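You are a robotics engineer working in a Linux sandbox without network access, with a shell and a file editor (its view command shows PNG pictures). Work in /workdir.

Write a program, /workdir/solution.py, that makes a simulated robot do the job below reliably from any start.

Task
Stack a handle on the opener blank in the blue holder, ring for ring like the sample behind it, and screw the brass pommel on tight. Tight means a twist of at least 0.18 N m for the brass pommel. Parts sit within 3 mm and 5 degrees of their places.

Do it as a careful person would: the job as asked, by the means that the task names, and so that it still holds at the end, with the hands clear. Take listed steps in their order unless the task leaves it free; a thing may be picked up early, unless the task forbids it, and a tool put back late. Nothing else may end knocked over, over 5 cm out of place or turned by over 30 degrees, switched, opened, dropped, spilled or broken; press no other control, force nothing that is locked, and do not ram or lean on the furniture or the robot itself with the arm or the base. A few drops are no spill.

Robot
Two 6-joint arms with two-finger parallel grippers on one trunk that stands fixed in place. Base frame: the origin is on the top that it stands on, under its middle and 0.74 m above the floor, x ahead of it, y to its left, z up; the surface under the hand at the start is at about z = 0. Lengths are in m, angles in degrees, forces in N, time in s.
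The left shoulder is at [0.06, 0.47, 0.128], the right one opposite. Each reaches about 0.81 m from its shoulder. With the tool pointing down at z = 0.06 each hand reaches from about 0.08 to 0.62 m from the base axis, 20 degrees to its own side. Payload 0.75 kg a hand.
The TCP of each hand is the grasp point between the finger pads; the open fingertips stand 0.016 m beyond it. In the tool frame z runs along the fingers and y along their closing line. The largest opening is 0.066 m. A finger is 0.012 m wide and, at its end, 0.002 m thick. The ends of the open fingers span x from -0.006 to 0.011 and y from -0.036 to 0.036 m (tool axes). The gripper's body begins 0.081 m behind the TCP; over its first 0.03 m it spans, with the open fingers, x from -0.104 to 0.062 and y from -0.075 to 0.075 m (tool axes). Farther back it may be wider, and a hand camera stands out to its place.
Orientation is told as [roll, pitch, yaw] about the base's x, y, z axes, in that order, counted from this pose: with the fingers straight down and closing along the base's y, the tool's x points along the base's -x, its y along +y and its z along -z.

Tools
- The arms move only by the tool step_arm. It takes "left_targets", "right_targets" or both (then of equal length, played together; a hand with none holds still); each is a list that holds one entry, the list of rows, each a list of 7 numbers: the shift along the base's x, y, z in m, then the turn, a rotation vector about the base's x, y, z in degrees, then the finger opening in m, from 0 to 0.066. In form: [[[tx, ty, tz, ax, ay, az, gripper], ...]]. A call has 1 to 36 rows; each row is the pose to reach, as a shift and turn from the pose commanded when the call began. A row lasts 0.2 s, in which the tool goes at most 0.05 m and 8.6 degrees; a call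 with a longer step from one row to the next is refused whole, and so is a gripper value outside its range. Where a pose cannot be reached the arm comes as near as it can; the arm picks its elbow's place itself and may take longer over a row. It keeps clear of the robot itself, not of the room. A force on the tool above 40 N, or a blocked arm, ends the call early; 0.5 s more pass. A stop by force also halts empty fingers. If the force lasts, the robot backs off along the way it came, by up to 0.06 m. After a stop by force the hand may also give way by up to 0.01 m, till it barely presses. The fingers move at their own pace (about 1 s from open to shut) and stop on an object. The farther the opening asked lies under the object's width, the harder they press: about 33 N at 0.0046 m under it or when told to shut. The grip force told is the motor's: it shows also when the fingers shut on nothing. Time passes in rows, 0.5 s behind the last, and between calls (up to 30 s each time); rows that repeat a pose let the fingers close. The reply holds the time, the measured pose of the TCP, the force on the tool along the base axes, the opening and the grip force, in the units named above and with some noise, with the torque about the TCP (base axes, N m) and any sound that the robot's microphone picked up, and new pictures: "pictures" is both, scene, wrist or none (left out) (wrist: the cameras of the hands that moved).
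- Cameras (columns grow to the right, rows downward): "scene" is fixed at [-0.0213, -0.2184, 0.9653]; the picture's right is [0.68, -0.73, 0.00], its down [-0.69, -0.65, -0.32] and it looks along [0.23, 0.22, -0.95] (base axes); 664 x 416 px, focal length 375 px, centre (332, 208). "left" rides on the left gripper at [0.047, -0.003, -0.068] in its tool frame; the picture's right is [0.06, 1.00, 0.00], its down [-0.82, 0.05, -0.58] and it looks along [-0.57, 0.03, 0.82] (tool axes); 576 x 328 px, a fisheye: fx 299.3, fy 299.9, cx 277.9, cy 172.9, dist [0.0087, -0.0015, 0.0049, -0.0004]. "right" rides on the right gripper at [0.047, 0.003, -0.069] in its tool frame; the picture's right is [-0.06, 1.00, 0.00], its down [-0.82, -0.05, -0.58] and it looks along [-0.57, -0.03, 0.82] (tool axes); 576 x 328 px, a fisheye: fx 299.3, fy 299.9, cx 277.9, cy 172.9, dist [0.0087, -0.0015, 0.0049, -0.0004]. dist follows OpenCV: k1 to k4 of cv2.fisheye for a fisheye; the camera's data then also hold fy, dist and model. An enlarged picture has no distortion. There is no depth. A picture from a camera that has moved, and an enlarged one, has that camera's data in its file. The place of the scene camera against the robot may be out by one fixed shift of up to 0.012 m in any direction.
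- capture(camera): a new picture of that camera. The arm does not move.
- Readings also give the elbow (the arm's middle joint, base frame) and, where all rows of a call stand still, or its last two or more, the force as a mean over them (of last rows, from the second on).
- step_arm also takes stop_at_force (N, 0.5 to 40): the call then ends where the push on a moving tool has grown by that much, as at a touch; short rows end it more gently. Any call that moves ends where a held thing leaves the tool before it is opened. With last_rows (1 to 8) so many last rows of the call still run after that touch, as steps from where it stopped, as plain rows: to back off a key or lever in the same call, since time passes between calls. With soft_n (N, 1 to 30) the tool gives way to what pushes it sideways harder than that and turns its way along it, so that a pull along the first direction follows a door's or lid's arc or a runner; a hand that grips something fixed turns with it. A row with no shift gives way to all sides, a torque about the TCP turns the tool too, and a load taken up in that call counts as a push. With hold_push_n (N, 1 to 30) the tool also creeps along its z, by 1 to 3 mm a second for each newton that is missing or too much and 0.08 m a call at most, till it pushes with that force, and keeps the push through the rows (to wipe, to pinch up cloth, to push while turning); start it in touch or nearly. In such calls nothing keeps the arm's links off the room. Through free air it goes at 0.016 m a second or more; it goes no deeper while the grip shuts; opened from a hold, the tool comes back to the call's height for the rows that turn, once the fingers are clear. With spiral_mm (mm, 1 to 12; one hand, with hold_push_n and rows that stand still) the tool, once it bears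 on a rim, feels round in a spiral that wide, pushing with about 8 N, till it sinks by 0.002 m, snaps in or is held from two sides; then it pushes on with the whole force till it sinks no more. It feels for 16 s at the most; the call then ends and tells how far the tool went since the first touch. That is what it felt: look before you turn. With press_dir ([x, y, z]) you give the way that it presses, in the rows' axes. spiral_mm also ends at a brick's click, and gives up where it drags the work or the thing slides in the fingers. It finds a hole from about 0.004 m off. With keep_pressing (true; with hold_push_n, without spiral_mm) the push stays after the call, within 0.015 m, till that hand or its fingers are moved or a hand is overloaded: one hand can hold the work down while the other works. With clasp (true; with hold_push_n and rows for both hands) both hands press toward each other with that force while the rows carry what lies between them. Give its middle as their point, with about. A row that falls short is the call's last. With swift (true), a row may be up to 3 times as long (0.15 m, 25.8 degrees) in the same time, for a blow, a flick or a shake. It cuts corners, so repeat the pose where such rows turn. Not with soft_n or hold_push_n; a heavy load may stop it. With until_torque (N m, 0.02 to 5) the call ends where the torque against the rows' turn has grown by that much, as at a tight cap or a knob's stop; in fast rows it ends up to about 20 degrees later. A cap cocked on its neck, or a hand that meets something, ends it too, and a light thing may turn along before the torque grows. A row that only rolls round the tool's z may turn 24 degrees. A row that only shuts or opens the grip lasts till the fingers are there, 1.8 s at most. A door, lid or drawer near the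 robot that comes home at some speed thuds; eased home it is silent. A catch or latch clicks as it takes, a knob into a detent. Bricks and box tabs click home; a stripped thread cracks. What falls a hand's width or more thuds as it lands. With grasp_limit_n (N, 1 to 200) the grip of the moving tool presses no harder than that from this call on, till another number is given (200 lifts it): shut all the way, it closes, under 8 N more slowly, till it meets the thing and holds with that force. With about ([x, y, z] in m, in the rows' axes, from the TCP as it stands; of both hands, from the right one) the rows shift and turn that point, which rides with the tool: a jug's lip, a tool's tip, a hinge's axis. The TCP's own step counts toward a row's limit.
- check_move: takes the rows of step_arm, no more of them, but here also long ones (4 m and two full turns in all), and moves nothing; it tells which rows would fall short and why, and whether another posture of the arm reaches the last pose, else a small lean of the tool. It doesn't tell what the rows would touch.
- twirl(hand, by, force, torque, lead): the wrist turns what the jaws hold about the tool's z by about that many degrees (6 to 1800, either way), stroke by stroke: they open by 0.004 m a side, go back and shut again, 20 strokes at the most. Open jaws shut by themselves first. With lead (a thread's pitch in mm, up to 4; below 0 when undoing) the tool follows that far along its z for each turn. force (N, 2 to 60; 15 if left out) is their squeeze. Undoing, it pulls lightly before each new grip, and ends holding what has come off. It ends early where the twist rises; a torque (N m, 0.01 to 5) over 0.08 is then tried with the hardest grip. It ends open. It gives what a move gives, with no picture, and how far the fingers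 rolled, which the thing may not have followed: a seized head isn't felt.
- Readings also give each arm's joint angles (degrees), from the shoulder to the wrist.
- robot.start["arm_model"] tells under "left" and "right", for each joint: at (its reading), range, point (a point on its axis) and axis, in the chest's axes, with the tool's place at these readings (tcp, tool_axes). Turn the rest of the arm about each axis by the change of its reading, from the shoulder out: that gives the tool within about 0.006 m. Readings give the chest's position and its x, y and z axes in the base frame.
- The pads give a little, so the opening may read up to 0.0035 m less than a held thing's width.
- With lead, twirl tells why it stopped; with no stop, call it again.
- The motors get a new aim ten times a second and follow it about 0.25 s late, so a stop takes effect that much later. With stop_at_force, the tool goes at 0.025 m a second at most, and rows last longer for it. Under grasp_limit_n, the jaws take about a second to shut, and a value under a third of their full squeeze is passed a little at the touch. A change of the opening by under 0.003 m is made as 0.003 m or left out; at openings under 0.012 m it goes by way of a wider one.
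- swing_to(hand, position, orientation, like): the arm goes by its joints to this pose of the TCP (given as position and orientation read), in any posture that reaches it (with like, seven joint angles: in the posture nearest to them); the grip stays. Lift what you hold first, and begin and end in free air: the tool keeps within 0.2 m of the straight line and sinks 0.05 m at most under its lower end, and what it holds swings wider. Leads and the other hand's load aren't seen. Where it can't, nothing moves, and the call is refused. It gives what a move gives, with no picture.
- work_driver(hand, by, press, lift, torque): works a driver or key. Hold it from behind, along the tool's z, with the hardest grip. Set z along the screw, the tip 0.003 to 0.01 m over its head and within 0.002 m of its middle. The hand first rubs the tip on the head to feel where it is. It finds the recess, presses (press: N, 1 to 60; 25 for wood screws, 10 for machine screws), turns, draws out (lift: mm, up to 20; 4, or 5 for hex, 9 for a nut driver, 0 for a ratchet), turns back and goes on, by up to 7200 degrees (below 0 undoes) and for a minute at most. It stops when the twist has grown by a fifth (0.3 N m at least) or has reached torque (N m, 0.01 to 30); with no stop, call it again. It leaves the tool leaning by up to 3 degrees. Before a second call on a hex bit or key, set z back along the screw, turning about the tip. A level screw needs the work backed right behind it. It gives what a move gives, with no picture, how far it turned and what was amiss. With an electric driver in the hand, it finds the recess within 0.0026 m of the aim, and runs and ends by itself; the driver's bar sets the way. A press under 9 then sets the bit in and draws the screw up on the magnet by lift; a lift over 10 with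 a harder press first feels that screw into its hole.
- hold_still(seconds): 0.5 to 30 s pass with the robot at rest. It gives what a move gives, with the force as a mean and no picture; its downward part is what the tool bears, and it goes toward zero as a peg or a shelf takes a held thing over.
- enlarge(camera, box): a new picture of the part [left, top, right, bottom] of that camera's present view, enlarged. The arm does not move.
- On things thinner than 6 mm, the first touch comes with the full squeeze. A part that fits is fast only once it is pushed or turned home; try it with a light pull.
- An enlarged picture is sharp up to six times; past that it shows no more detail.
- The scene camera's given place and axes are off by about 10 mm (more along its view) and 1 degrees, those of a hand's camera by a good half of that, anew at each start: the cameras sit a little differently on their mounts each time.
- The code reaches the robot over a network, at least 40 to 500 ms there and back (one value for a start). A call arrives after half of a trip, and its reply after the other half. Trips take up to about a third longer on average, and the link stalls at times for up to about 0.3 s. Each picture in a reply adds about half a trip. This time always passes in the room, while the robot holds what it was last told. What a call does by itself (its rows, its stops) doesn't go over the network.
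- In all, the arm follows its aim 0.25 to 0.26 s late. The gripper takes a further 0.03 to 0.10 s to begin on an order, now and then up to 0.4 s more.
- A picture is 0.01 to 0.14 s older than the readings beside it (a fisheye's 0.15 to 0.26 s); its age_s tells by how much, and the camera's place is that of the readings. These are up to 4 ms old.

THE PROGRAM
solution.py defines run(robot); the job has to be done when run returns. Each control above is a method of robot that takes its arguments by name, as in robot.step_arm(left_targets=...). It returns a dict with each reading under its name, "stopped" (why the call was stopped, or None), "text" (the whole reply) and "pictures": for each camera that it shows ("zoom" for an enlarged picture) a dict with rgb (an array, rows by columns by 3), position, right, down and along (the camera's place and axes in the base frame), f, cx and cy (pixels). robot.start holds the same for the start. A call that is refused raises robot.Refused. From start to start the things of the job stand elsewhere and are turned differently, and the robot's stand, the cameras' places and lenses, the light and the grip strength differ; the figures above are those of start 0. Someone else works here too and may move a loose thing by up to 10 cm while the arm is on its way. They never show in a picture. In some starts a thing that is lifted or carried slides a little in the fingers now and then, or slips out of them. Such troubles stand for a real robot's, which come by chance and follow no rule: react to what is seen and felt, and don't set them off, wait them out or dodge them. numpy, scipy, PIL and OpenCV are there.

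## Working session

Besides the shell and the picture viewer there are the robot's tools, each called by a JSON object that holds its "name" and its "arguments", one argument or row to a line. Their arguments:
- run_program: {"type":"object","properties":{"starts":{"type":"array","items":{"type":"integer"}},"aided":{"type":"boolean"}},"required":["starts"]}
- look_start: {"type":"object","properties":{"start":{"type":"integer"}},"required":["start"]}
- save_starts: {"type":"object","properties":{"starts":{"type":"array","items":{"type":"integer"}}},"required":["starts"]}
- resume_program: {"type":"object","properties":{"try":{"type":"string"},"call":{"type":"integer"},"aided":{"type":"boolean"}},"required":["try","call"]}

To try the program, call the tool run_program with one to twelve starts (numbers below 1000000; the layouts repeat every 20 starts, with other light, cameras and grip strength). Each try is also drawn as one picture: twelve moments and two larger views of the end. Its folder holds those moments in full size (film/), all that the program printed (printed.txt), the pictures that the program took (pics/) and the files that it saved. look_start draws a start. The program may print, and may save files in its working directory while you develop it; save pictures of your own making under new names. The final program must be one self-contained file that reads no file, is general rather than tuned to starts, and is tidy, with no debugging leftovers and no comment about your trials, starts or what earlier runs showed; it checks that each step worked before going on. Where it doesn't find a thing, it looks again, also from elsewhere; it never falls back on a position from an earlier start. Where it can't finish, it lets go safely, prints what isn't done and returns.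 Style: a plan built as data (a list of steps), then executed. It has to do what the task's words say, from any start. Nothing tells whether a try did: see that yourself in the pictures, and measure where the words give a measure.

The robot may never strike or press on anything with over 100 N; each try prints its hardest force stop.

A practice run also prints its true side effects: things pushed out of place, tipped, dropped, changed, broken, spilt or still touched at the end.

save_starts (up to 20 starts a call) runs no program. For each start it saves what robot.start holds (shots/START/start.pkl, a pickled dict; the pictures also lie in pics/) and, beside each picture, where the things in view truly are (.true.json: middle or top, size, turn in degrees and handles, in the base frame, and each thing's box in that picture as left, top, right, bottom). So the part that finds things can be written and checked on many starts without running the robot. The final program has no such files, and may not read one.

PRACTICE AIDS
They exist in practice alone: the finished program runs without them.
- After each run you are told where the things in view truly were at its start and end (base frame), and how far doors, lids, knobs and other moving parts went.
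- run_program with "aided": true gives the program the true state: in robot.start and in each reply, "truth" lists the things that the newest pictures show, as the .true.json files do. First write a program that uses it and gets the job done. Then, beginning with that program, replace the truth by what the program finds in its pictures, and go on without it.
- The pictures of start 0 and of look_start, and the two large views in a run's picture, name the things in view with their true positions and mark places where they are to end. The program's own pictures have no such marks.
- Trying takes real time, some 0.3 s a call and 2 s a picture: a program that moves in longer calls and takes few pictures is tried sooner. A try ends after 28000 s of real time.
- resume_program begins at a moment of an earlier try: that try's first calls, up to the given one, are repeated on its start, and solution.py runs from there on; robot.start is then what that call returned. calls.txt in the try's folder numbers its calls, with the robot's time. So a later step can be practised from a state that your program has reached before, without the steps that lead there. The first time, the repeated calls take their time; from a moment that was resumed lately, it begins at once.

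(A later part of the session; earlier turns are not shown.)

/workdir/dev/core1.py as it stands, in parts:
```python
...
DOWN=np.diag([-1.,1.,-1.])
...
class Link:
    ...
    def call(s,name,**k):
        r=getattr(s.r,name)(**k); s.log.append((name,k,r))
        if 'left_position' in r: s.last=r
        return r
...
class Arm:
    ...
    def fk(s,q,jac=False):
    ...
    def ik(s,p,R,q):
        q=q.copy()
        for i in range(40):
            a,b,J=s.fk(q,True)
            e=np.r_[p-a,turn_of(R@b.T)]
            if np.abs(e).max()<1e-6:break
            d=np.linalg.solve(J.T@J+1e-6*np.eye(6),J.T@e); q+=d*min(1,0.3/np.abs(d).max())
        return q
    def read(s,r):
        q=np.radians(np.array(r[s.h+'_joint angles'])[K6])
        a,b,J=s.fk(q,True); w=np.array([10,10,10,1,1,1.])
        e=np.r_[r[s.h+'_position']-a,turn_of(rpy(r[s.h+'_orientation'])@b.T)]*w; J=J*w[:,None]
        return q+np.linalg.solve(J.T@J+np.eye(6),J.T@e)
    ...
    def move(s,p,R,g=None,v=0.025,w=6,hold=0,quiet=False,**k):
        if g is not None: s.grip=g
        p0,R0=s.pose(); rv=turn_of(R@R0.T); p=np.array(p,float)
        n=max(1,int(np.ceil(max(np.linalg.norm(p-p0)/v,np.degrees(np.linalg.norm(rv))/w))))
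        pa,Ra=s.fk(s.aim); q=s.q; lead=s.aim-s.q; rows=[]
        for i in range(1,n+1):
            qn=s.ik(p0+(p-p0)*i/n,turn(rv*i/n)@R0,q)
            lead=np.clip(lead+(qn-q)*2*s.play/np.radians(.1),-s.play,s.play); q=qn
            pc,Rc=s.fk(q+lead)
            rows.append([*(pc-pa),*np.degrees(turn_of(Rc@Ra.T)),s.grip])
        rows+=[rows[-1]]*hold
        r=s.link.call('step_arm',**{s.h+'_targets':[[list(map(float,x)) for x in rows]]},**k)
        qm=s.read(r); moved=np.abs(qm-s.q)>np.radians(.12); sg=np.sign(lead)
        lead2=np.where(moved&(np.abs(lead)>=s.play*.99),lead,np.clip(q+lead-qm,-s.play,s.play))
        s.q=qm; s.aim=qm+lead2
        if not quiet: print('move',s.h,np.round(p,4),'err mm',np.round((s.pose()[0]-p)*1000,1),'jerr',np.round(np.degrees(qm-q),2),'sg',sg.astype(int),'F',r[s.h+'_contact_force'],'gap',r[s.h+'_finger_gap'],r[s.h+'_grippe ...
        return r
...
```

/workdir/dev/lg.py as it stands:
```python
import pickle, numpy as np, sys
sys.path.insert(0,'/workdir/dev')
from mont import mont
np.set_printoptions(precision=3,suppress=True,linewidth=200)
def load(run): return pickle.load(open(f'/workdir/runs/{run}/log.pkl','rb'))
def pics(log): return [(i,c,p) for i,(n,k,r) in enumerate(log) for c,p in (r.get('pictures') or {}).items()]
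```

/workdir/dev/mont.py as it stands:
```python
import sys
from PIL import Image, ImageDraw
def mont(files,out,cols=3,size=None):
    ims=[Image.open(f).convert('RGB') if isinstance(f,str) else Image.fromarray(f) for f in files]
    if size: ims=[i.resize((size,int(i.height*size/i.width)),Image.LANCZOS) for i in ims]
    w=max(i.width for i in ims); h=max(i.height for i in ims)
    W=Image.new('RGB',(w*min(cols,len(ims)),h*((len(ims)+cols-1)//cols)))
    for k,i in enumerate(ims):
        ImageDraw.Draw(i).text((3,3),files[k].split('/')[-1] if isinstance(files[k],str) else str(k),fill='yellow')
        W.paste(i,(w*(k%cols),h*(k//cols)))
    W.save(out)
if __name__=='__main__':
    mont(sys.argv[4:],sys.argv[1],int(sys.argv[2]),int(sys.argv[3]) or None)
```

View /workdir/tmp/a.png

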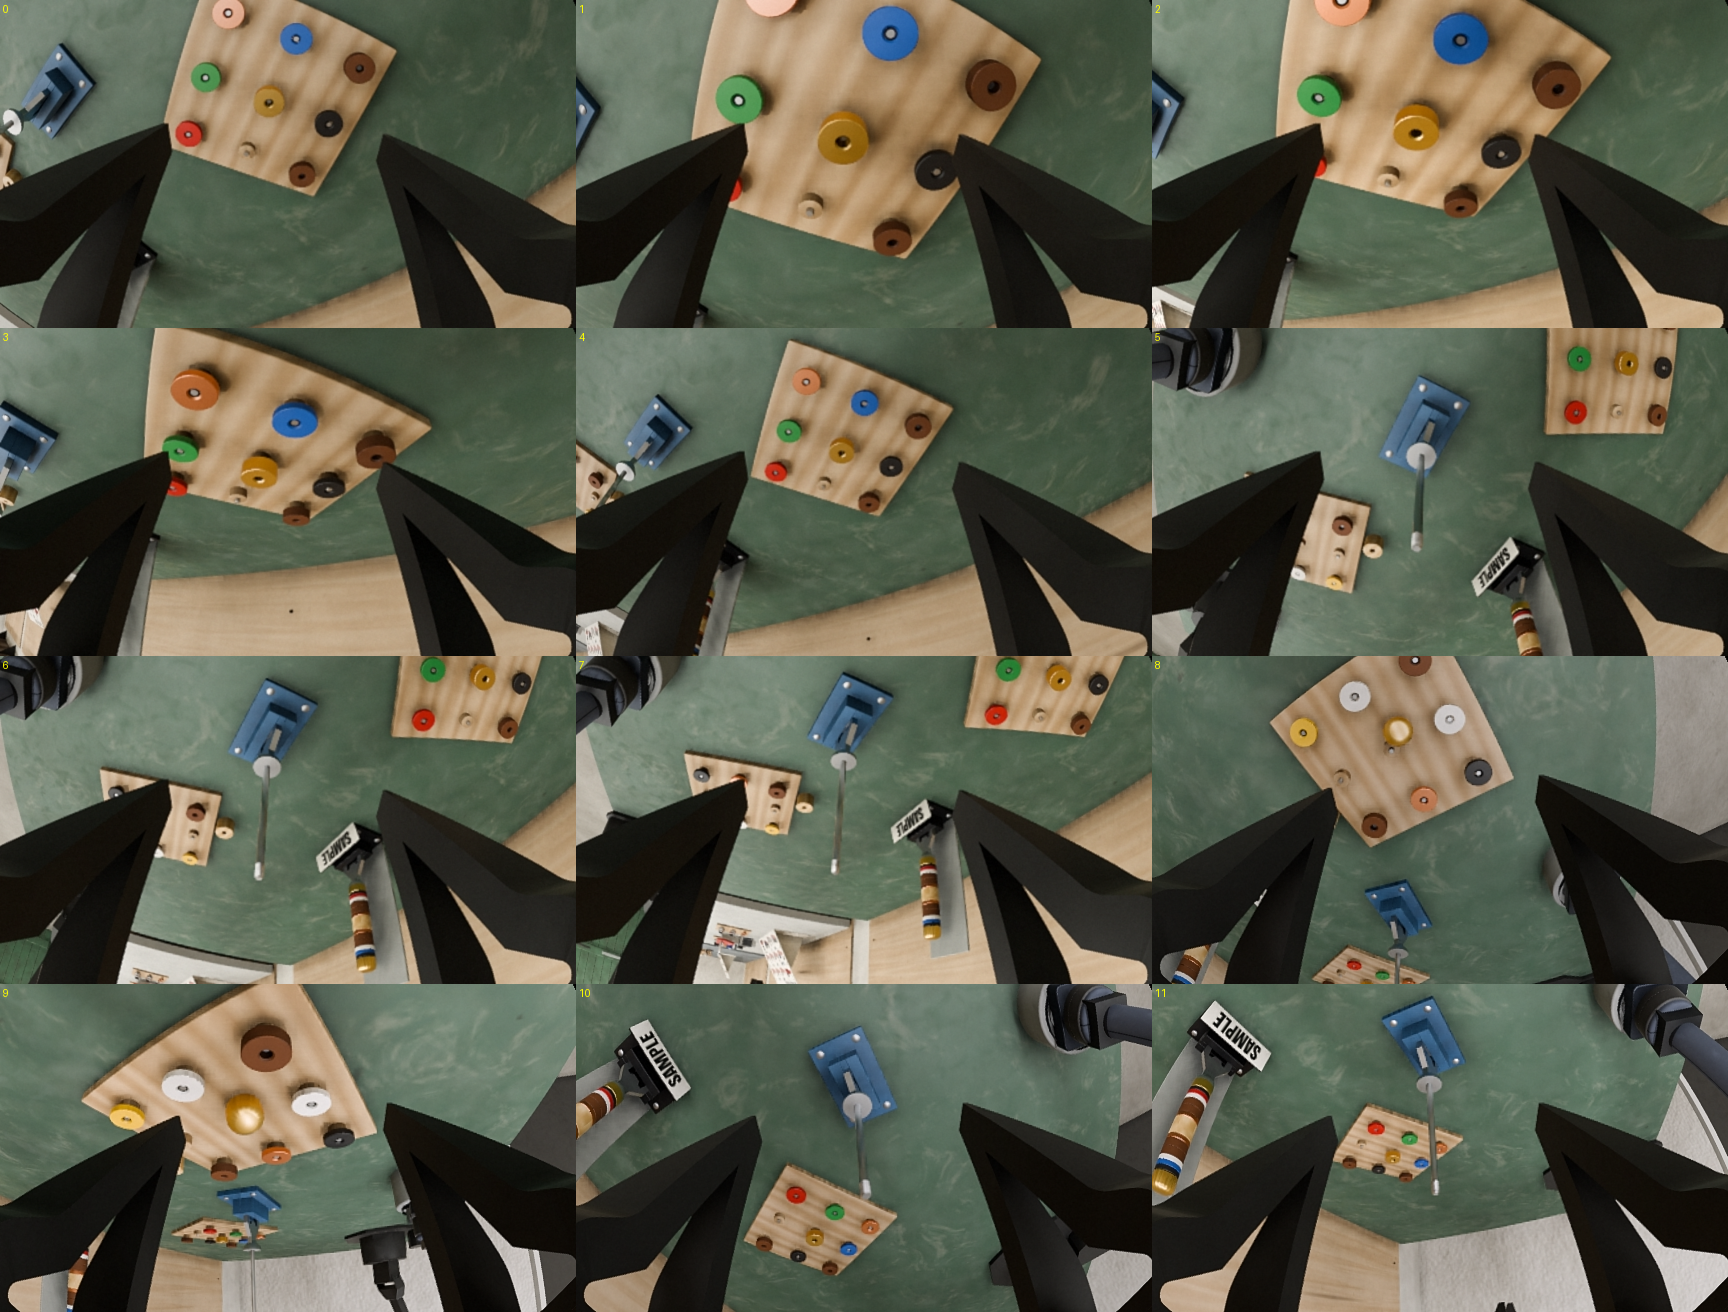

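```bash
cd /workdir; cat > dev/vis1.py <<'EOF'
import numpy as np, cv2
from scipy.spatial.transform import Rotation as Rot
def turn(v): return Rot.from_rotvec(v).as_matrix()
def turn_of(R): return Rot.from_matrix(R).as_rotvec()
class View:
    def __init__(s,pic):
        s.rgb=pic['rgb']; s.img=s.rgb.astype(np.float32); s.h,s.w=s.rgb.shape[:2]
        s.f=np.array([pic['f'],pic.get('fy',pic['f'])]); s.c=np.array([pic['cx'],pic['cy']])
        s.dist=pic.get('dist') if pic.get('model')=='fisheye' else None
        s.p=np.array(pic['position'],float); s.R=Rot.from_matrix(np.array([pic['right'],pic['down'],pic['along']]).T).as_matrix()
    def pix(s,X):
        if s.dist is None: return X[...,:2]/np.maximum(X[...,2:],1e-4)*s.f+s.c
        r=np.hypot(X[...,0],X[...,1])+1e-12; t=np.arctan2(r,X[...,2]); k=s.dist; t2=t*t
        d=t*(1+t2*(k[0]+t2*(k[1]+t2*(k[2]+t2*k[3]))))
        return X[...,:2]*(d/r)[...,None]*s.f+s.c
    def project(s,X,pose=None):
        p,R=pose or (s.p,s.R)
        return s.pix((np.asarray(X)-p)@R)
    def sample(s,uv,img=None):
        img=s.img if img is None else img
        sh=uv.shape[:-1]; m=(uv-OFF).reshape(-1,sh[-1],2).astype(np.float32)
        return cv2.remap(img,m,None,cv2.INTER_CUBIC,borderMode=cv2.BORDER_REPLICATE).reshape(*sh,-1)
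OFF=0.0
def circle(c,r,n=48,near=None,eye=None):
    a=np.arange(n)*2*np.pi/n; u=np.c_[np.cos(a),np.sin(a),0*a]
    X=c+r*u; T=np.c_[-u[:,1],u[:,0],0*a]
    if near is not None:
        k=(((eye-X)*u).sum(1)>0)==near; X,T=X[k],T[k]
    return X,T
def line(a,b,n):
    a=np.array(a,float);b=np.array(b,float); t=(np.arange(n)+.5)/n
    return a+(b-a)*t[:,None],np.tile((b-a)/np.linalg.norm(b-a),(n,1))
def sides(c,r,z0,z1,eye,n):
    d=(eye-c)[:2]; D=np.linalg.norm(d); a=np.arctan2(d[1],d[0]); b=np.arccos(min(1,r/D)); out=[]
    for s in(-1,1):
        o=np.array([c[0]+r*np.cos(a+s*b),c[1]+r*np.sin(a+s*b)]); out.append(line([*o,z0],[*o,z1],n))
    return join(out)
def join(L): return np.vstack([x[0] for x in L]),np.vstack([x[1] for x in L])
def normals(v,X,T,pose):
    uv=v.project(X,pose); t=v.project(X+T*1e-4,pose)-uv; t/=np.linalg.norm(t,axis=1)[:,None]+1e-12
    return uv,np.c_[-t[:,1],t[:,0]]
def edges(v,uv,n,reach,floor=3.):
    s=np.arange(-reach-1.5,reach+1.6,.5); t=np.c_[n[:,1],-n[:,0]]
    P=uv[:,None]+s[None,:,None]*n[:,None]
    I=sum(v.sample(P+k*t[:,None]) for k in(-1,0,1))/3
    g=np.linalg.norm(I[:,4:]-I[:,:-4],axis=2)/2; s=s[2:-2]
    peak=(g[:,1:-1]>=g[:,:-2])&(g[:,1:-1]>g[:,2:])
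    sc=np.sqrt(g[:,1:-1])*peak*np.exp(-.5*(s[1:-1]/(reach*.8))**2)
    k=sc.argmax(1)+1; i=np.arange(len(k)); a,b,c=g[i,k-1],g[i,k],g[i,k+1]
    d=s[k]+.25*(a-c)/np.minimum(a-2*b+c,-1e-6)
    ok=peak[i,k-1]&(b>floor)&(uv>3).all(1)&(uv<[v.w-4,v.h-4]).all(1)
    return np.where(ok,d,0),np.where(ok,np.minimum(b/12,1),0)
def coarse(v,uv,n,span,blur=1.2):
    I=cv2.GaussianBlur(v.img,(0,0),blur); gx=cv2.Sobel(I,-1,1,0)/8; gy=cv2.Sobel(I,-1,0,1)/8
    a=(gx*gx-gy*gy).sum(2); b=2*(gx*gy).sum(2); m=np.hypot(a,b); k=1/(m+30)
    F=np.dstack([a*k,b*k]); F=cv2.copyMakeBorder(F,span,span,span,span,cv2.BORDER_CONSTANT)
    Tm=np.zeros((v.h,v.w,2),np.float32); q=np.round(uv).astype(int); ok=(q>=0).all(1)&(q<[v.w,v.h]).all(1)
    np.add.at(Tm,(q[ok,1],q[ok,0]),np.c_[n[:,0]**2-n[:,1]**2,2*n[:,0]*n[:,1]][ok])
    S=cv2.matchTemplate(F,Tm,cv2.TM_CCORR); y,x=np.unravel_index(S.argmax(),S.shape)
    return np.array([x-span,y-span]),S.max()/max(1,ok.sum())
def fit_cam(v,model,pose,reaches=(6,6,4,3,2,2,2),mask=None):
    p,R=pose
    for reach in reaches:
        X,T=model(p); uv,n=normals(v,X,T,(p,R)); d,w=edges(v,uv,n,reach)
        if mask is not None: w=w*(v.sample(uv[None],mask)[0,:,0]<.5)
        J=np.stack([((v.project(X,(p+e[:3],turn(e[3:])@R))-uv)*n).sum(1)/1e-5 for e in np.eye(6)*1e-5],1)
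        x=np.zeros(6)
        for it in range(4):
            r=d-J@x; ww=w/(1+(r/(reach*.25))**2)
            H=J.T@(J*ww[:,None])+np.eye(6)*10; x=np.linalg.solve(H,J.T@(ww*d))
        p=p+x[:3]; R=turn(x[3:])@R
    return (p,R),H,(uv,n,r,w)
def draw(v,uv,col=(255,0,255),scale=1,im=None):
    im=cv2.resize(v.rgb,None,fx=scale,fy=scale,interpolation=cv2.INTER_CUBIC) if im is None else im
    for x in uv:
        if np.abs(x).max()<5000: cv2.circle(im,tuple(int(k) for k in np.round((x-OFF+.5)*scale-.5)),0 if scale==1 else 1,col,-1)
    return im
EOF
cat > dev/cal1.py <<'EOF'
from lg import *
from vis1 import *
def world(log):
    T={}
    for n,k,r in log:
        for t in r.get('truth',[]): T[(t['name'],tuple(t['centre']))]=t
    T=list(T.values()); rings=[]; boards=[]
    for b in [t for t in T if 'board' in t['name']]:
        c=np.array(b['centre'][:2]); a=np.radians(b['yaw']); Rz=np.array([[np.cos(a),-np.sin(a)],[np.sin(a),np.cos(a)]])
        M=[t for t in T if t['foot_top_z'][0]==0.017 and 'pommel' not in t['name'] and np.linalg.norm(t['centre'][:2]-c)<.09]
        P=np.array([t['centre'][:2] for t in M]); G=np.round((P-c)@Rz/.058)*.058
        z=(P-P.mean(0))@[1,1j]; g=(G-G.mean(0))@[1,1j]; a=np.angle((z*g.conj()).sum()); Rz=np.array([[np.cos(a),-np.sin(a)],[np.sin(a),np.cos(a)]]); c=P.mean(0)-Rz@G.mean(0)
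        rings+=[(c+Rz@g,t['size'][2],t['name']) for g,t in zip(G,M)]; boards.append((c,Rz))
    bl=[np.array(t['centre'][:2]) for t in T if 'blank' in t['name']][0]
    def model(eye):
        L=[]
        for c,h,n in rings:
            L+=[circle(np.r_[c,.017+h],.0128,32,False,eye),circle(np.r_[c,.017],.0128,32,True,eye)]
        for c,Rz in boards:
            for k in range(4):
                u=Rz@[np.cos(k*np.pi/2),np.sin(k*np.pi/2)]; w=np.array([-u[1],u[0]])
                z=0 if (eye[:2]-c)@u>.087 else .009
                L.append(line([*(c+.087*(u-w)),z],[*(c+.087*(u+w)),z],25))
        L+=[sides(np.r_[bl,0],.003,.085,.18,eye,20),circle(np.r_[bl,.075],.0125,24)]
        return join(L)
    return model
if __name__=='__main__':
  for run in sys.argv[1:]:
    log=load(run); model=world(log); out=[]; ims=[]
    for i,c,pic in pics(log)[3:]:
        v=View(pic); best=None
        mask=cv2.dilate(cv2.morphologyEx((v.rgb.max(2)<50).astype(np.uint8),cv2.MORPH_OPEN,np.ones((15,15))),np.ones((9,9))).astype(np.float32)
        for dz in(-.012,0,.012):
          for roll in(-3,0,3):
            pose=(v.p+v.R[:,2]*dz,v.R@turn([0,0,np.radians(roll)]))
            uv,n=normals(v,*model(pose[0]),pose); sh,sc=coarse(v,uv,n,45,2)
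            if best is None or sc>best[0]: best=(sc,(pose[0],pose[1]@turn([sh[1]/300,-sh[0]/300,0])))
        pose,H,(uv,n,r,w)=fit_cam(v,model,best[1],(10,10,8,8,6,6,4,4,3,3,2,2,2,2),mask)
        good=((np.abs(r)<.5)&(w>0)).sum()/max(1,(w>0).sum())
        print(i,c,'%.2f'%good,np.round((pose[0]-v.p)*1000,1),np.round(np.degrees(turn_of(pose[1]@v.R.T)),2),'cam',np.round(np.degrees(turn_of(v.R.T@pose[1])),2),log[i][2][c+'_joint angles'])
        out.append((i,c,pose,good,H)); ims.append(draw(v,uv[w>0]))
    pickle.dump(out,open(f'/workdir/tmp/cal_{run}.pkl','wb')); mont(ims[::3],'/workdir/tmp/a.png',3)
EOF
cd dev; python3 cal1.py 005_start0
```

```text
3 left 0.90 [-0.9  0.6 -4.7] [0.82 0.47 2.3 ] cam [ 0.87  1.61 -1.68] [40.4, 8.8, 0.0, 84.0, 0.0, 87.7, -0.2]
4 left 0.84 [-0.2  1.8 -3.8] [0.82 0.77 2.43] cam [ 1.12  1.55 -1.88] [40.7, 15.9, 0.0, 94.4, -0.3, 69.8, 0.0]
5 left 0.85 [ 0.7  1.6 -4.5] [0.9  1.02 2.28] cam [ 1.13  1.95 -1.39] [42.2, 16.7, 0.0, 92.0, -0.7, 71.3, 32.4]
6 left 0.70 [-0.8  2.3 -4.6] [0.75 0.7  2.48] cam [ 0.9   1.15 -2.25] [38.3, 17.2, 0.0, 92.5, 1.4, 71.3, -32.6]
7 left 0.81 [ 1.2  0.7 -4.9] [0.79 1.32 2.55] cam [ 1.54  1.84 -1.76] [41.1, 2.4, 0.0, 112.7, -1.5, 49.9, 1.0]
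8 left 0.79 [ 2.3 -1.1 -4.9] [0.23 1.77 2.51] cam [ 1.47  1.96 -1.87] [39.9, -15.5, 0.0, 136.9, 0.5, 28.5, -0.3]
9 left 0.88 [ 4.   2.6 -5.1] [0.17 1.1  3.02] cam [ 1.06  2.68 -1.44] [57.1, -10.2, 0.0, 132.8, -30.6, 36.9, 57.3]
10 left 0.77 [-0.8 -2.2 -4.3] [-0.18  1.62  2.11] cam [ 0.6   1.34 -2.23] [23.7, -9.8, 0.0, 132.8, 31.8, 37.1, -58.4]
11 left 0.84 [-0.6  2.9 -4.2] [0.97 0.47 2.18] cam [ 1.02  1.34 -1.75] [40.9, 21.5, 0.0, 78.2, -0.8, 90.6, -0.1]
12 left 0.88 [-0.3  0.5 -5.6] [0.5  0.93 2.34] cam [ 1.02  1.57 -1.76] [40.2, -13.4, 0.0, 105.6, 0.1, 77.3, 0.0]
13 left 0.82 [-0.6  4.1 -6.5] [1.2  0.05 2.15] cam [ 1.1   1.6  -1.51] [68.3, 19.8, 0.0, 59.8, 0.2, 101.2, 0.1]
14 left 0.82 [-1.5  1.8 -6.7] [1.26 0.14 2.12] cam [ 1.2   1.55 -1.49] [65.2, 18.9, 0.0, 60.7, -0.2, 100.5, -2.8]
15 left 0.83 [ 0.1  3.4 -6.8] [1.15 0.06 2.09] cam [ 1.06  1.57 -1.45] [68.3, 18.9, 0.0, 59.3, 0.2, 101.7, 0.5]
16 left 0.81 [ 0.1  3.6 -6.5] [1.15 0.06 2.12] cam [ 1.08  1.57 -1.48] [70.4, 18.6, 0.0, 61.2, -0.2, 100.2, 1.9]
17 left 0.81 [-1.1  2.7 -7.7] [ 1.25 -0.06  2.33] cam [ 1.1   1.83 -1.57] [67.8, 18.5, 0.0, 60.6, 0.2, 101.1, -0.1]
18 left 0.78 [ 0.6  1.6 -6.5] [1.05 0.74 2.22] cam [ 1.24  1.59 -1.59] [68.0, -1.5, 0.0, 90.2, 0.0, 75.8, -0.2]
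19 left 0.78 [ 0.3  0.7 -6.5] [0.8  1.04 2.23] cam [ 1.11  1.67 -1.64] [68.0, -14.6, 0.0, 106.6, 0.0, 62.8, -0.2]
22 right 0.76 [ 2.4 -2.5 -0.4] [0.2  1.64 0.59] cam [0.37 1.66 0.47] [73.8, -24.6, 0.0, 118.8, 0.0, 85.2, 0.1]
23 right 0.79 [ 2.4 -4.3 -0. ] [ 0.18  1.49 -0.04] cam [0.31 1.19 0.86] [74.0, -13.8, 0.0, 131.1, 0.1, 63.3, -0.4]
24 right 0.80 [ 3.3 -2.7 -1.6] [-0.03  1.71 -0.26] cam [-0.28  1.23  1.19] [70.9, -13.4, 0.0, 129.6, 0.9, 64.1, -33.3]
25 right 0.83 [ 1.  -5.  -1.3] [0.2  1.02 0.19] cam [0.65 0.77 0.32] [77.2, -14.2, 0.0, 130.4, -1.3, 63.4, 34.1]
26 right 0.71 [ 2.1 -3.1 -1.9] [-0.2   1.4  -0.14] cam [0.65 0.68 1.06] [73.4, -31.3, 0.0, 144.8, 0.7, 51.6, -0.8]
27 right 0.68 [ 2.1 -1.3 -1.7] [-0.23  1.13  0.39] cam [0.59 0.75 0.74] [73.7, -61.2, 0.0, 161.1, 0.1, 50.0, -0.4]
28 right 0.76 [ 2.   0.6 -2.1] [1.03 0.65 0.29] cam [-1.03  0.56  0.43] [30.1, -46.0, 0.0, 156.6, 31.7, 59.7, -77.5]
29 right 0.69 [ 3.7 -6.1 -3.4] [-1.02  0.37 -0.25] cam [ 1.02 -0.38 -0.22] [117.3, -45.7, 0.0, 156.6, -31.6, 59.9, 77.1]
30 right 0.84 [ 1.  -6.  -1.7] [ 0.75  1.4  -0.09] cam [-0.21  1.39  0.73] [73.6, -9.9, 0.0, 118.9, 0.9, 81.7, 0.3]
31 right 0.73 [ 2.6 -1.7 -0.8] [-0.28  1.69  1.  ] cam [0.82 1.76 0.39] [75.8, -48.2, 0.0, 129.3, -0.8, 88.2, 1.5]
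32 right 0.79 [ 3.3 -6.8  1.7] [0.19 1.81 0.95] cam [0.62 1.96 0.17] [67.7, 20.5, 0.0, 59.0, 0.3, 101.6, 0.0]
33 right 0.84 [ 5.2 -5.2  0.3] [0.12 1.81 0.87] cam [0.66 1.88 0.24] [70.7, 19.4, 0.0, 60.0, -0.1, 101.2, 2.5]
34 right 0.83 [ 3.7 -5.   2.6] [0.11 1.71 0.97] cam [0.64 1.86 0.13] [67.7, 18.3, 0.0, 61.1, 0.5, 100.5, -0.3]
35 right 0.78 [ 3.7 -4.8  3.3] [0.15 1.87 1.04] cam [0.67 2.04 0.17] [65.3, 18.5, 0.0, 60.2, 0.2, 101.1, -2.8]
36 right 0.86 [ 4.6 -5.3  4.2] [0.17 1.83 0.96] cam [0.64 1.96 0.19] [68.3, 19.0, 0.0, 60.5, -0.1, 100.9, 0.7]
37 right 0.78 [ 3.3 -5.2  2.3] [-0.1   1.48  0.93] cam [0.74 1.53 0.42] [67.7, -1.2, 0.0, 90.2, 0.3, 75.6, -0.5]
38 right 0.76 [ 2.7 -5.4  1.3] [-0.13  1.39  0.82] cam [0.72 1.3  0.65] [68.2, -14.7, 0.0, 106.5, 0.1, 63.2, 0.0]
```

View /workdir/tmp/a.png

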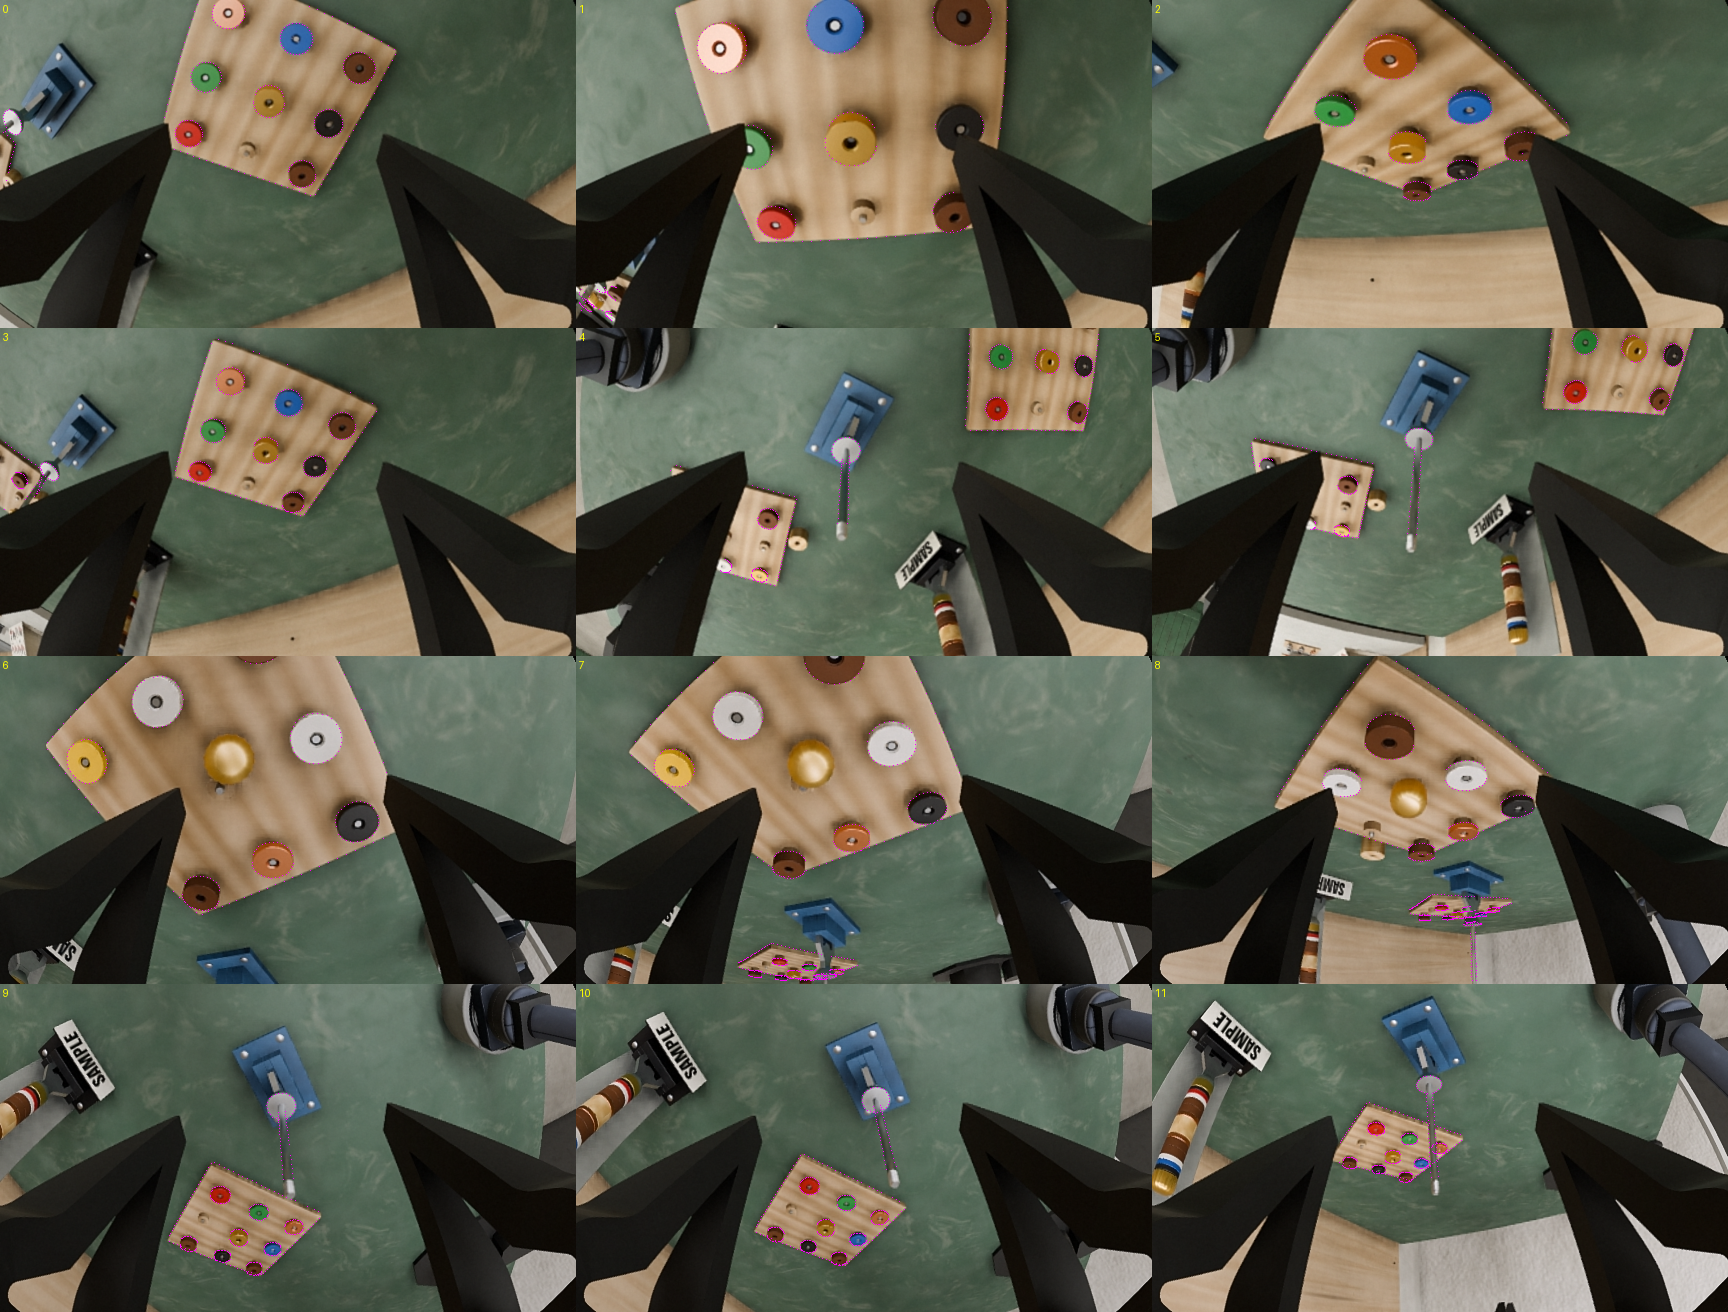

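```bash
cd /workdir/dev; cp ../tmp/a.png ../tmp/b.png; python3 cal1.py 005_start3 | cut -c1-90
```

```text
3 left 0.74 [ 9.   4.3 -1.4] [ 0.01  3.07 -0.54] cam [ 1.48 -2.53 -1.09] [64.9, -4.0, 0.0,
4 left 0.79 [ 7.4  6.5 -1. ] [0.2  2.77 0.22] cam [ 1.5  -1.79 -1.52] [64.4, 4.6, 0.0, 109
5 left 0.82 [ 8.   8.6 -2. ] [ 0.52  2.41 -0.09] cam [ 2.32 -0.74 -0.36] [67.2, 5.7, 0.0, 
6 left 0.81 [ 6.   5.4 -3.2] [-0.04  3.22  0.5 ] cam [-0.11 -2.34 -2.27] [62.4, 5.3, 0.0, 
7 left 0.68 [ 7.8  5.1 -2.1] [0.66 2.48 0.19] cam [ 1.76 -1.06 -1.54] [65.3, -8.9, 0.0, 12
8 left 0.59 [ 8.1  2.4 -1.5] [1.31 2.4  0.44] cam [ 2.26 -0.16 -1.59] [64.4, -29.6, 0.0, 1
9 left 0.65 [12.3  9.  -3.7] [1.76 1.03 1.67] cam [ 1.91  1.81 -0.16] [86.7, -22.2, 0.0, 1
10 left 0.58 [ 3.6 -0.6 -0.7] [-1.18  2.14 -0.  ] cam [-0.85 -1.04 -2.05] [42.9, -22.3, 0.
11 left 0.85 [ 7.8  7.5 -1.9] [-0.21  3.14  0.01] cam [ 1.31 -2.61 -1.17] [65.0, 9.3, 0.0,
12 left 0.67 [ 7.2  3.5 -2.7] [ 0.34  2.85 -0.78] cam [ 1.66 -2.18 -1.14] [64.3, -26.2, 0.
13 left 0.52 [10.4  7.6  2.4] [ 0.79  2.75 -1.71] cam [ 1.92 -2.72  0.21] [67.2, 41.7, 0.0
14 left 0.55 [10.6  7.2  1.2] [ 0.51  2.77 -1.7 ] cam [ 1.69 -2.82  0.13] [65.0, 41.6, 0.0
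15 left 0.56 [10.4  7.4  1.6] [ 0.65  2.7  -1.8 ] cam [ 1.78 -2.78  0.23] [67.3, 40.8, 0.0
16 left 0.57 [11.9  7.5 -1.7] [ 0.42  2.67 -1.86] cam [ 1.56 -2.88  0.29] [69.3, 41.1, 0.0
17 left 0.58 [10.2  7.6  1.5] [ 0.74  2.82 -1.61] cam [ 1.91 -2.73  0.03] [66.9, 41.1, 0.0
18 left 0.55 [ 9.3  5.8 -0.8] [ 0.61  2.65 -1.05] cam [ 1.73 -2.15 -0.94] [67.4, 23.1, 0.0
19 left 0.54 [ 8.4  4.9 -1.4] [ 0.67  2.23 -0.89] cam [ 1.61 -1.58 -1.05] [66.9, 6.2, 0.0,
22 right 0.78 [-5.9  2.9 -0.2] [ 3.02 -0.07 -1.63] cam [-2.09  0.8   2.6 ] [46.6, -21.6, 0
23 right 0.76 [-5.6  1.8  0.8] [ 2.78 -0.18 -2.5 ] cam [-2.03  0.15  3.15] [46.2, -11.2, 0
24 right 0.80 [-4.6  0.9  0.2] [ 2.71  0.   -2.47] cam [-2.63 -0.72  2.45] [43.7, -10.4, 0
25 right 0.86 [-5.   2.4  1.3] [ 2.92 -0.05 -2.31] cam [-0.68  0.93  3.55] [49.6, -11.4, 0
26 right 0.70 [-5.1  2.9  0.6] [ 2.72  0.07 -2.47] cam [-1.86 -0.56  3.12] [45.7, -27.4, 0
27 right 0.71 [-5.4  2.7  2. ] [ 3.16  0.91 -1.97] cam [-1.56 -0.53  3.45] [47.3, -55.5, 0
28 right 0.72 [-2.   0.1  1.3] [ 2.2  -1.03 -2.99] cam [-2.57 -2.57  1.29] [8.0, -42.6, 0.
29 right 0.72 [-10.2   0.6   0.5] [ 1.95  2.24 -1.44] cam [ 1.27 -0.17  3.04] [84.3, -42.4
30 right 0.78 [-5.6  2.1 -0.8] [ 2.79 -0.2  -2.29] cam [-2.03  0.81  2.88] [46.0, -7.4, 0.
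31 right 0.71 [-6.7  3.7  0.4] [ 2.97  0.24 -1.18] cam [-1.87  0.77  2.49] [46.4, -44.9, 0
32 right 0.84 [-5.8 -1.  -0.1] [ 3.07  0.44 -1.26] cam [-2.19  1.12  2.27] [57.1, 5.9, 0.0
33 right 0.86 [-4.8 -0.2 -0.3] [ 2.99  0.61 -1.18] cam [-2.05  1.17  2.26] [60.0, 4.7, 0.0
34 right 0.85 [-5.8  0.5 -0.1] [ 3.05  0.42 -1.15] cam [-2.21  1.1   2.18] [56.8, 4.2, 0.0
35 right 0.87 [-5.4  0.2  0.1] [ 3.06  0.3  -1.19] cam [-2.28  1.    2.15] [53.8, 4.5, 0.0
36 right 0.82 [-5.6  0.3 -0.5] [ 3.03  0.38 -1.2 ] cam [-2.21  1.04  2.19] [57.5, 4.3, 0.0
37 right 0.62 [-5.5  0.5  1.2] [ 2.91  0.84 -1.22] cam [-1.87  0.62  2.6 ] [56.7, -13.8, 0
38 right 0.62 [-5.1  0.7  0.4] [ 3.21  0.89 -1.09] cam [-2.1   0.38  2.78] [57.2, -27.2, 0
```

```bash
cd /workdir/dev; cat > cal2.py <<'EOF'
from lg import *
from core1 import *
from vis1 import View
from scipy.optimize import least_squares
def grav(a,q):
    R=np.eye(3); t=np.zeros(3); A=[];P=[]
    for ax,p,r in zip(a.ax,a.pt,turn(a.ax*(q-a.at)[:,None])):
        A.append(R@ax);P.append(R@p+t); t=t+R@(p-r@p); R=R@r
    tcp=R@a.p0+t; P=np.array(P);A=np.array(A)
    C=[(P[1]*.35+P[2]*.65,.8,1),(P[2]*.4+P[3]*.6,.35,2),(P[3]*.1+P[4]*.9,.4,3),(P[4]*.6+tcp*.4,.8,5)]
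    tau=np.zeros(6)
    for c,m,j in C:
        for i in range(j+1): tau[i]+=A[i]@np.cross(c-P[i],[0,0,-9.81*m])
    return tau
for run in ['005_start0','005_start3']:
  log=load(run); out=pickle.load(open(f'/workdir/tmp/cal_{run}.pkl','rb'))
  for h in('left','right'):
    a=Arm(None,h,log[0][2]); D=[]
    for i,c,pose,good,H in out:
        if c!=h: continue
        r=log[i][2]; q=a.read(r); v=View(r['pictures'][h]); p,R=a.fk(q); qp=a.read(log[i-1][2])
        D.append((q,R.T@(v.p-p),R.T@v.R,pose,np.sign(q-qp),grav(a,q),H))
    mp=np.mean([d[1] for d in D],0); mR=D[0][2]
    def res(x,mode):
        E=[]
        for q,_,_,pose,sg,tau,H in D:
            qq=q+x[:6]
            if mode>=1: qq=qq+x[12:18]*tau
            if mode>=2: qq=qq-x[18:24]*sg
            p,R=a.fk(qq); pc=p+R@(mp+x[6:9]); Rc=R@turn(x[9:12])@mR
            E.append(np.r_[(pc-pose[0])/.0005,turn_of(Rc@pose[1].T)/np.radians(.1)])
        return np.r_[np.ravel(E),x[:6]/.04,x[6:9]/.005,x[9:12]/.012,x[12:18]/.02,x[18:]/.005]
    for mode in range(3):
        s=least_squares(res,np.zeros(24),args=(mode,)); E=s.fun[:6*len(D)].reshape(-1,6)
        print(run,h,mode,'rms mm',np.sqrt((E[:,:3]**2).mean(0))*.5,'deg',np.sqrt((E[:,3:]**2).mean(0))*.1)
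        if mode: print('    off',np.degrees(s.x[:6]).round(2),'mount',(s.x[6:9]*1000).round(1),np.degrees(s.x[9:12]).round(2),'flex',np.degrees(s.x[12:18]).round(2),'bl',np.degrees(s.x[18:]).round(2))
print(mp,mR,D[0][5],D[-3][5])
EOF
python3 cal2.py
```

```text
005_start0 left 0 rms mm [0.657 0.768 1.13 ] deg [0.115 0.186 0.081]
005_start0 left 1 rms mm [0.664 0.747 1.051] deg [0.099 0.177 0.087]
    off [-0.28 -0.3  -0.45  0.35  1.01  1.82] mount [0.  1.4 7.6] [-0.56  0.34 -0.19] flex [-0.    0.03  0.08  0.22  1.    0.  ] bl [0. 0. 0. 0. 0. 0.]
005_start0 left 2 rms mm [0.658 0.663 0.837] deg [0.091 0.191 0.1  ]
    off [-0.3  -0.29 -0.    0.31  1.05  1.83] mount [0.2 1.1 7.7] [-0.51  0.31 -0.18] flex [-0.    0.03 -0.05  0.37  1.07  0.  ] bl [0.01 0.07 0.06 0.02 0.01 0.06]
005_start0 right 0 rms mm [0.76  1.041 1.27 ] deg [0.189 0.206 0.161]
005_start0 right 1 rms mm [0.726 1.059 1.072] deg [0.188 0.203 0.161]
    off [-0.62 -0.54  1.67  1.36  0.58 -1.19] mount [-0.4 -3.5  1.3] [-0.32  0.06 -0.05] flex [ 0.   -0.01 -0.34  0.1   1.23 -0.  ] bl [0. 0. 0. 0. 0. 0.]
005_start0 right 2 rms mm [0.697 0.888 0.988] deg [0.196 0.202 0.144]
    off [-0.59 -0.53  1.64  1.41  0.64 -1.19] mount [-0.4 -3.8  1.3] [-0.26 -0.01 -0.05] flex [-0.   -0.01 -0.33  0.31  1.2   0.  ] bl [0.02 0.1  0.12 0.03 0.04 0.09]
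005_start3 left 0 rms mm [1.126 1.367 1.12 ] deg [0.223 0.179 0.177]
005_start3 left 1 rms mm [1.086 1.349 1.131] deg [0.216 0.157 0.176]
    off [-1.1  -0.37  1.15  2.38  2.06 -1.77] mount [-3.9  7.5  4.7] [ 0.22 -0.25  0.05] flex [-0.   -0.02 -0.26 -0.29  0.73 -0.01] bl [0. 0. 0. 0. 0. 0.]
005_start3 left 2 rms mm [1.09  1.345 1.127] deg [0.203 0.143 0.162]
    off [-1.13 -0.36  0.9   2.36  2.16 -1.78] mount [-4.1  7.3  4.8] [ 0.24 -0.33  0.05] flex [-0.   -0.02 -0.19  0.43  0.38 -0.01] bl [-0.02  0.02  0.06 -0.04  0.09  0.06]
005_start3 right 0 rms mm [0.719 0.921 1.475] deg [0.17  0.172 0.096]
005_start3 right 1 rms mm [0.77  0.957 1.329] deg [0.155 0.139 0.089]
    off [-0.3  -0.49  1.88  2.3  -1.76  0.94] mount [ 3.9  0.3 -1.9] [ 0.2  -0.44  0.08] flex [-0.    0.02 -0.38  0.81  1.48 -0.  ] bl [0. 0. 0. 0. 0. 0.]
005_start3 right 2 rms mm [0.701 0.985 1.281] deg [0.134 0.142 0.091]
    off [-0.28 -0.53  2.02  2.32 -1.8   0.95] mount [ 4.3  0.1 -1.7] [ 0.23 -0.36  0.09] flex [-0.    0.03 -0.44  0.59  1.98 -0.  ] bl [ 0.05  0.03  0.04  0.02 -0.07  0.07]
[ 0.048  0.003 -0.068] [[-0.06  -0.816 -0.574]
 [ 0.998 -0.05  -0.034]
 [-0.001 -0.575  0.818]] [ 0.     2.777  3.897  0.004  0.006 -0.   ] [ 0.     5.546  3.885  0.002 -0.003  0.   ]
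```

```bash
cd /workdir/dev; cat > fr1.py <<'EOF'
from lg import *
from core1 import *
import importlib,re
src=open('cal2.py').read(); exec(src[src.index('def grav'):src.index('for run in')])
for run,h in [('005_start0','left'),('005_start3','right')]:
    log=load(run); a=Arm(None,h,log[0][2]); p,R=a.pose(); R=DOWN.copy(); qc=a.q; print(run,h,log[0][2][h+'_position'],log[0][2][h+'_orientation'],log[0][2][h+'_contact_force'])
    for n,k,r in log[1:]:
        if h+'_targets' not in k: continue
        row=np.array(k[h+'_targets'][0][-1]); p=p+row[:3]; R=turn(np.radians(row[3:6]))@R
        q=a.read(r); qn=a.ik(p,R,q); print(np.degrees(qn-qc).round(0),np.degrees(q-qn).round(2),grav(a,q)[[1,2,4]].round(1)); qc=qn
EOF
python3 fr1.py
```

```text
005_start0 left [0.2752, 0.2237, 0.3262] [0.4, 0.4, 0.0] [0.0, -0.6, 0.6]
[ -9.  14.   1.   1. -25. -49.] [-0.07 -0.29  0.4   0.12  0.87  0.03] [6.3 4.  0.1]
[ 1. -4.  9. -1.  3.  1.] [-0.62  1.79 -0.9   0.57  0.77 -0.65] [ 6.   3.9 -0. ]
[  0.   9.   9.   0. -18.   0.] [-0.35 -0.37  0.05  0.2   0.63 -0.68] [ 6.5  3.7 -0. ]
[ 1.  1. -4. -0.  2. 32.] [-0.26 -0.7   1.17  0.15 -0.09 -0.16] [6.6 3.7 0. ]
[ -4.   0.   1.   2.  -1. -65.] [-0.05 -0.42  0.53  0.28  0.45  0.02] [ 6.6  3.7 -0. ]
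[  3. -16.  21.  -3. -22.  35.] [-0.38  1.07 -0.15  0.77  0.79 -1.  ] [5.2 3.7 0.2]
[ -1. -17.  25.   2. -22.  -1.] [-0.49  0.34 -0.41  1.2   1.69 -1.41] [3.2 3.6 0.3]
[ 17.   7.  -5. -31.  10.  58.] [-0.41 -1.57  0.9   1.47  0.46 -2.04] [3.6 3.5 0.2]
[ -33.   -0.    0.   64.   -0. -117.] [-0.41 -0.87  0.83  0.24  0.89 -0.4 ] [3.7 3.5 0.1]
[ 17.  31. -55. -33.  55.  58.] [-0.22 -0.78  1.43  0.46 -0.36 -0.23] [ 7.1  3.7 -0.1]
[ -1. -36.  29.   1. -15.  -0.] [ 0.1   0.8  -0.34  0.05  0.92 -0.  ] [3.8 4.  0.1]
[ 28.  34. -46.  -0.  24.  -1.] [ 0.11 -0.08  0.22  0.2   0.52  0.68] [ 7.   3.8 -0. ]
[-3. -3.  1. -0. -1. -3.] [ 0.41  1.99 -0.4   0.22  0.63  0.5 ] [ 7.   3.8 -0. ]
[ 3. -0. -1.  1.  1.  3.] [ 0.23  2.22 -0.43  0.01  0.85  0.52] [6.9 3.8 0. ]
[ 2. -0.  2. -1. -1.  2.] [-0.    2.09 -0.7   0.35  0.71 -0.09] [6.9 3.8 0. ]
[-3.  1. -2.  1.  1. -2.] [ 0.31  0.66  0.5  -0.03  0.31  0.33] [ 6.9  3.8 -0. ]
[  1. -21.  30.  -1. -26.   1.] [-0.2   1.41 -0.36  0.48  0.83 -0.34] [5.1 4.1 0.2]
[  0. -13.  17.  -0. -13.   0.] [-0.16  1.23 -0.55  0.52  0.99 -0.56] [3.8 4.2 0.3]
[-38.  -4.  -7.  -0.  38.  30.] [ 0.23 -0.49 -0.09  0.21  0.53 -0.37] [ 2.8  3.8 -0. ]
005_start3 right [0.3359, -0.1129, 0.2694] [-0.7, 0.5, 0.1] [0.3, -0.8, -0.8]
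[-23. -45.  51.   1.  -8. -23.] [ 0.22  0.99 -1.72 -0.15  1.13  0.04] [2.7 3.8 0. ]
[ 17.   4.   8.   0. -20. -30.] [-0.75 -0.6  -1.39  0.49  1.91 -0.56] [3.1 4.  0.1]
[ 1. -4.  8. -2.  3.  1.] [-0.54  0.63 -1.49  0.54  1.55 -0.81] [2.8 3.9 0. ]
[ -1.  13.  11.   1. -22.  -1.] [-0.1  -1.66 -0.57  0.04  1.82 -0.45] [ 3.5  3.5 -0. ]
[ -2.   0.  -2.   0.   1. -33.] [-0.28 -1.11 -0.01  0.52  1.87 -0.42] [ 3.6  3.5 -0. ]
[ 6. -2.  1. -2. -0. 67.] [-0.38 -0.38 -0.3   0.4   1.71 -0.89] [3.5 3.5 0. ]
[ -4. -16.  16.   2. -15. -34.] [-0.47 -0.68 -0.88  0.58  2.36 -1.  ] [2.  3.7 0.2]
[  2. -28.  18.  -2.  -4.   3.] [-0.95 -1.27 -1.45  1.2   2.67 -1.82] [-0.2  4.1  0.3]
[-39.  14.  -5.  34.   9. -77.] [-1.09 -2.06 -0.25 -0.51  2.92  0.49] [0.5 3.7 0.1]
[ 75.   1.  -1. -65.   2. 149.] [-0.05 -2.41 -0.16  1.29  2.05 -2.35] [0.5 3.8 0.1]
[-38.  34. -39.  33.  26. -74.] [-0.14 -1.31  0.3   0.2   1.09 -0.27] [ 4.   3.6 -0.1]
[  1. -39.  13.  -2.   5.   0.] [-1.02  0.12 -1.38  0.63  1.23 -1.12] [0.6 4.  0.1]
[ 10.  51. -49.   1.  10.  -0.] [-0.3  -0.4  -0.01  0.04  0.92  0.1 ] [ 5.7  3.9 -0. ]
[ 3. -3.  1. -0. -1.  3.] [-0.38  1.8  -1.46  0.46  1.52 -0.56] [5.6 3.9 0. ]
[-3. -0.  0. -0. -0. -3.] [-0.1   1.63 -1.46  0.53  1.52 -0.28] [5.5 3.9 0. ]
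[-3.  2. -1.  0.  0. -3.] [-0.24 -0.31 -0.41  0.47  1.21 -0.39] [5.6 3.9 0. ]
[ 4. -2.  1. -0.  0.  4.] [-0.26  1.57 -1.35  0.36  1.21 -0.39] [ 5.5  3.9 -0. ]
[ -1. -17.  23.   1. -21.  -1.] [-0.09  0.95 -1.34  0.27  1.81 -0.16] [3.8 4.1 0.2]
[  1. -13.  14.  -1. -10.   1.] [-0.51  0.72 -1.47  0.65  1.93 -0.86] [2.5 4.2 0.3]
[-28.   8. -17.   1.  36.  30.] [-0.02 -0.31 -0.75 -0.04  1.22 -0.74] [ 2.8  3.8 -0. ]
```

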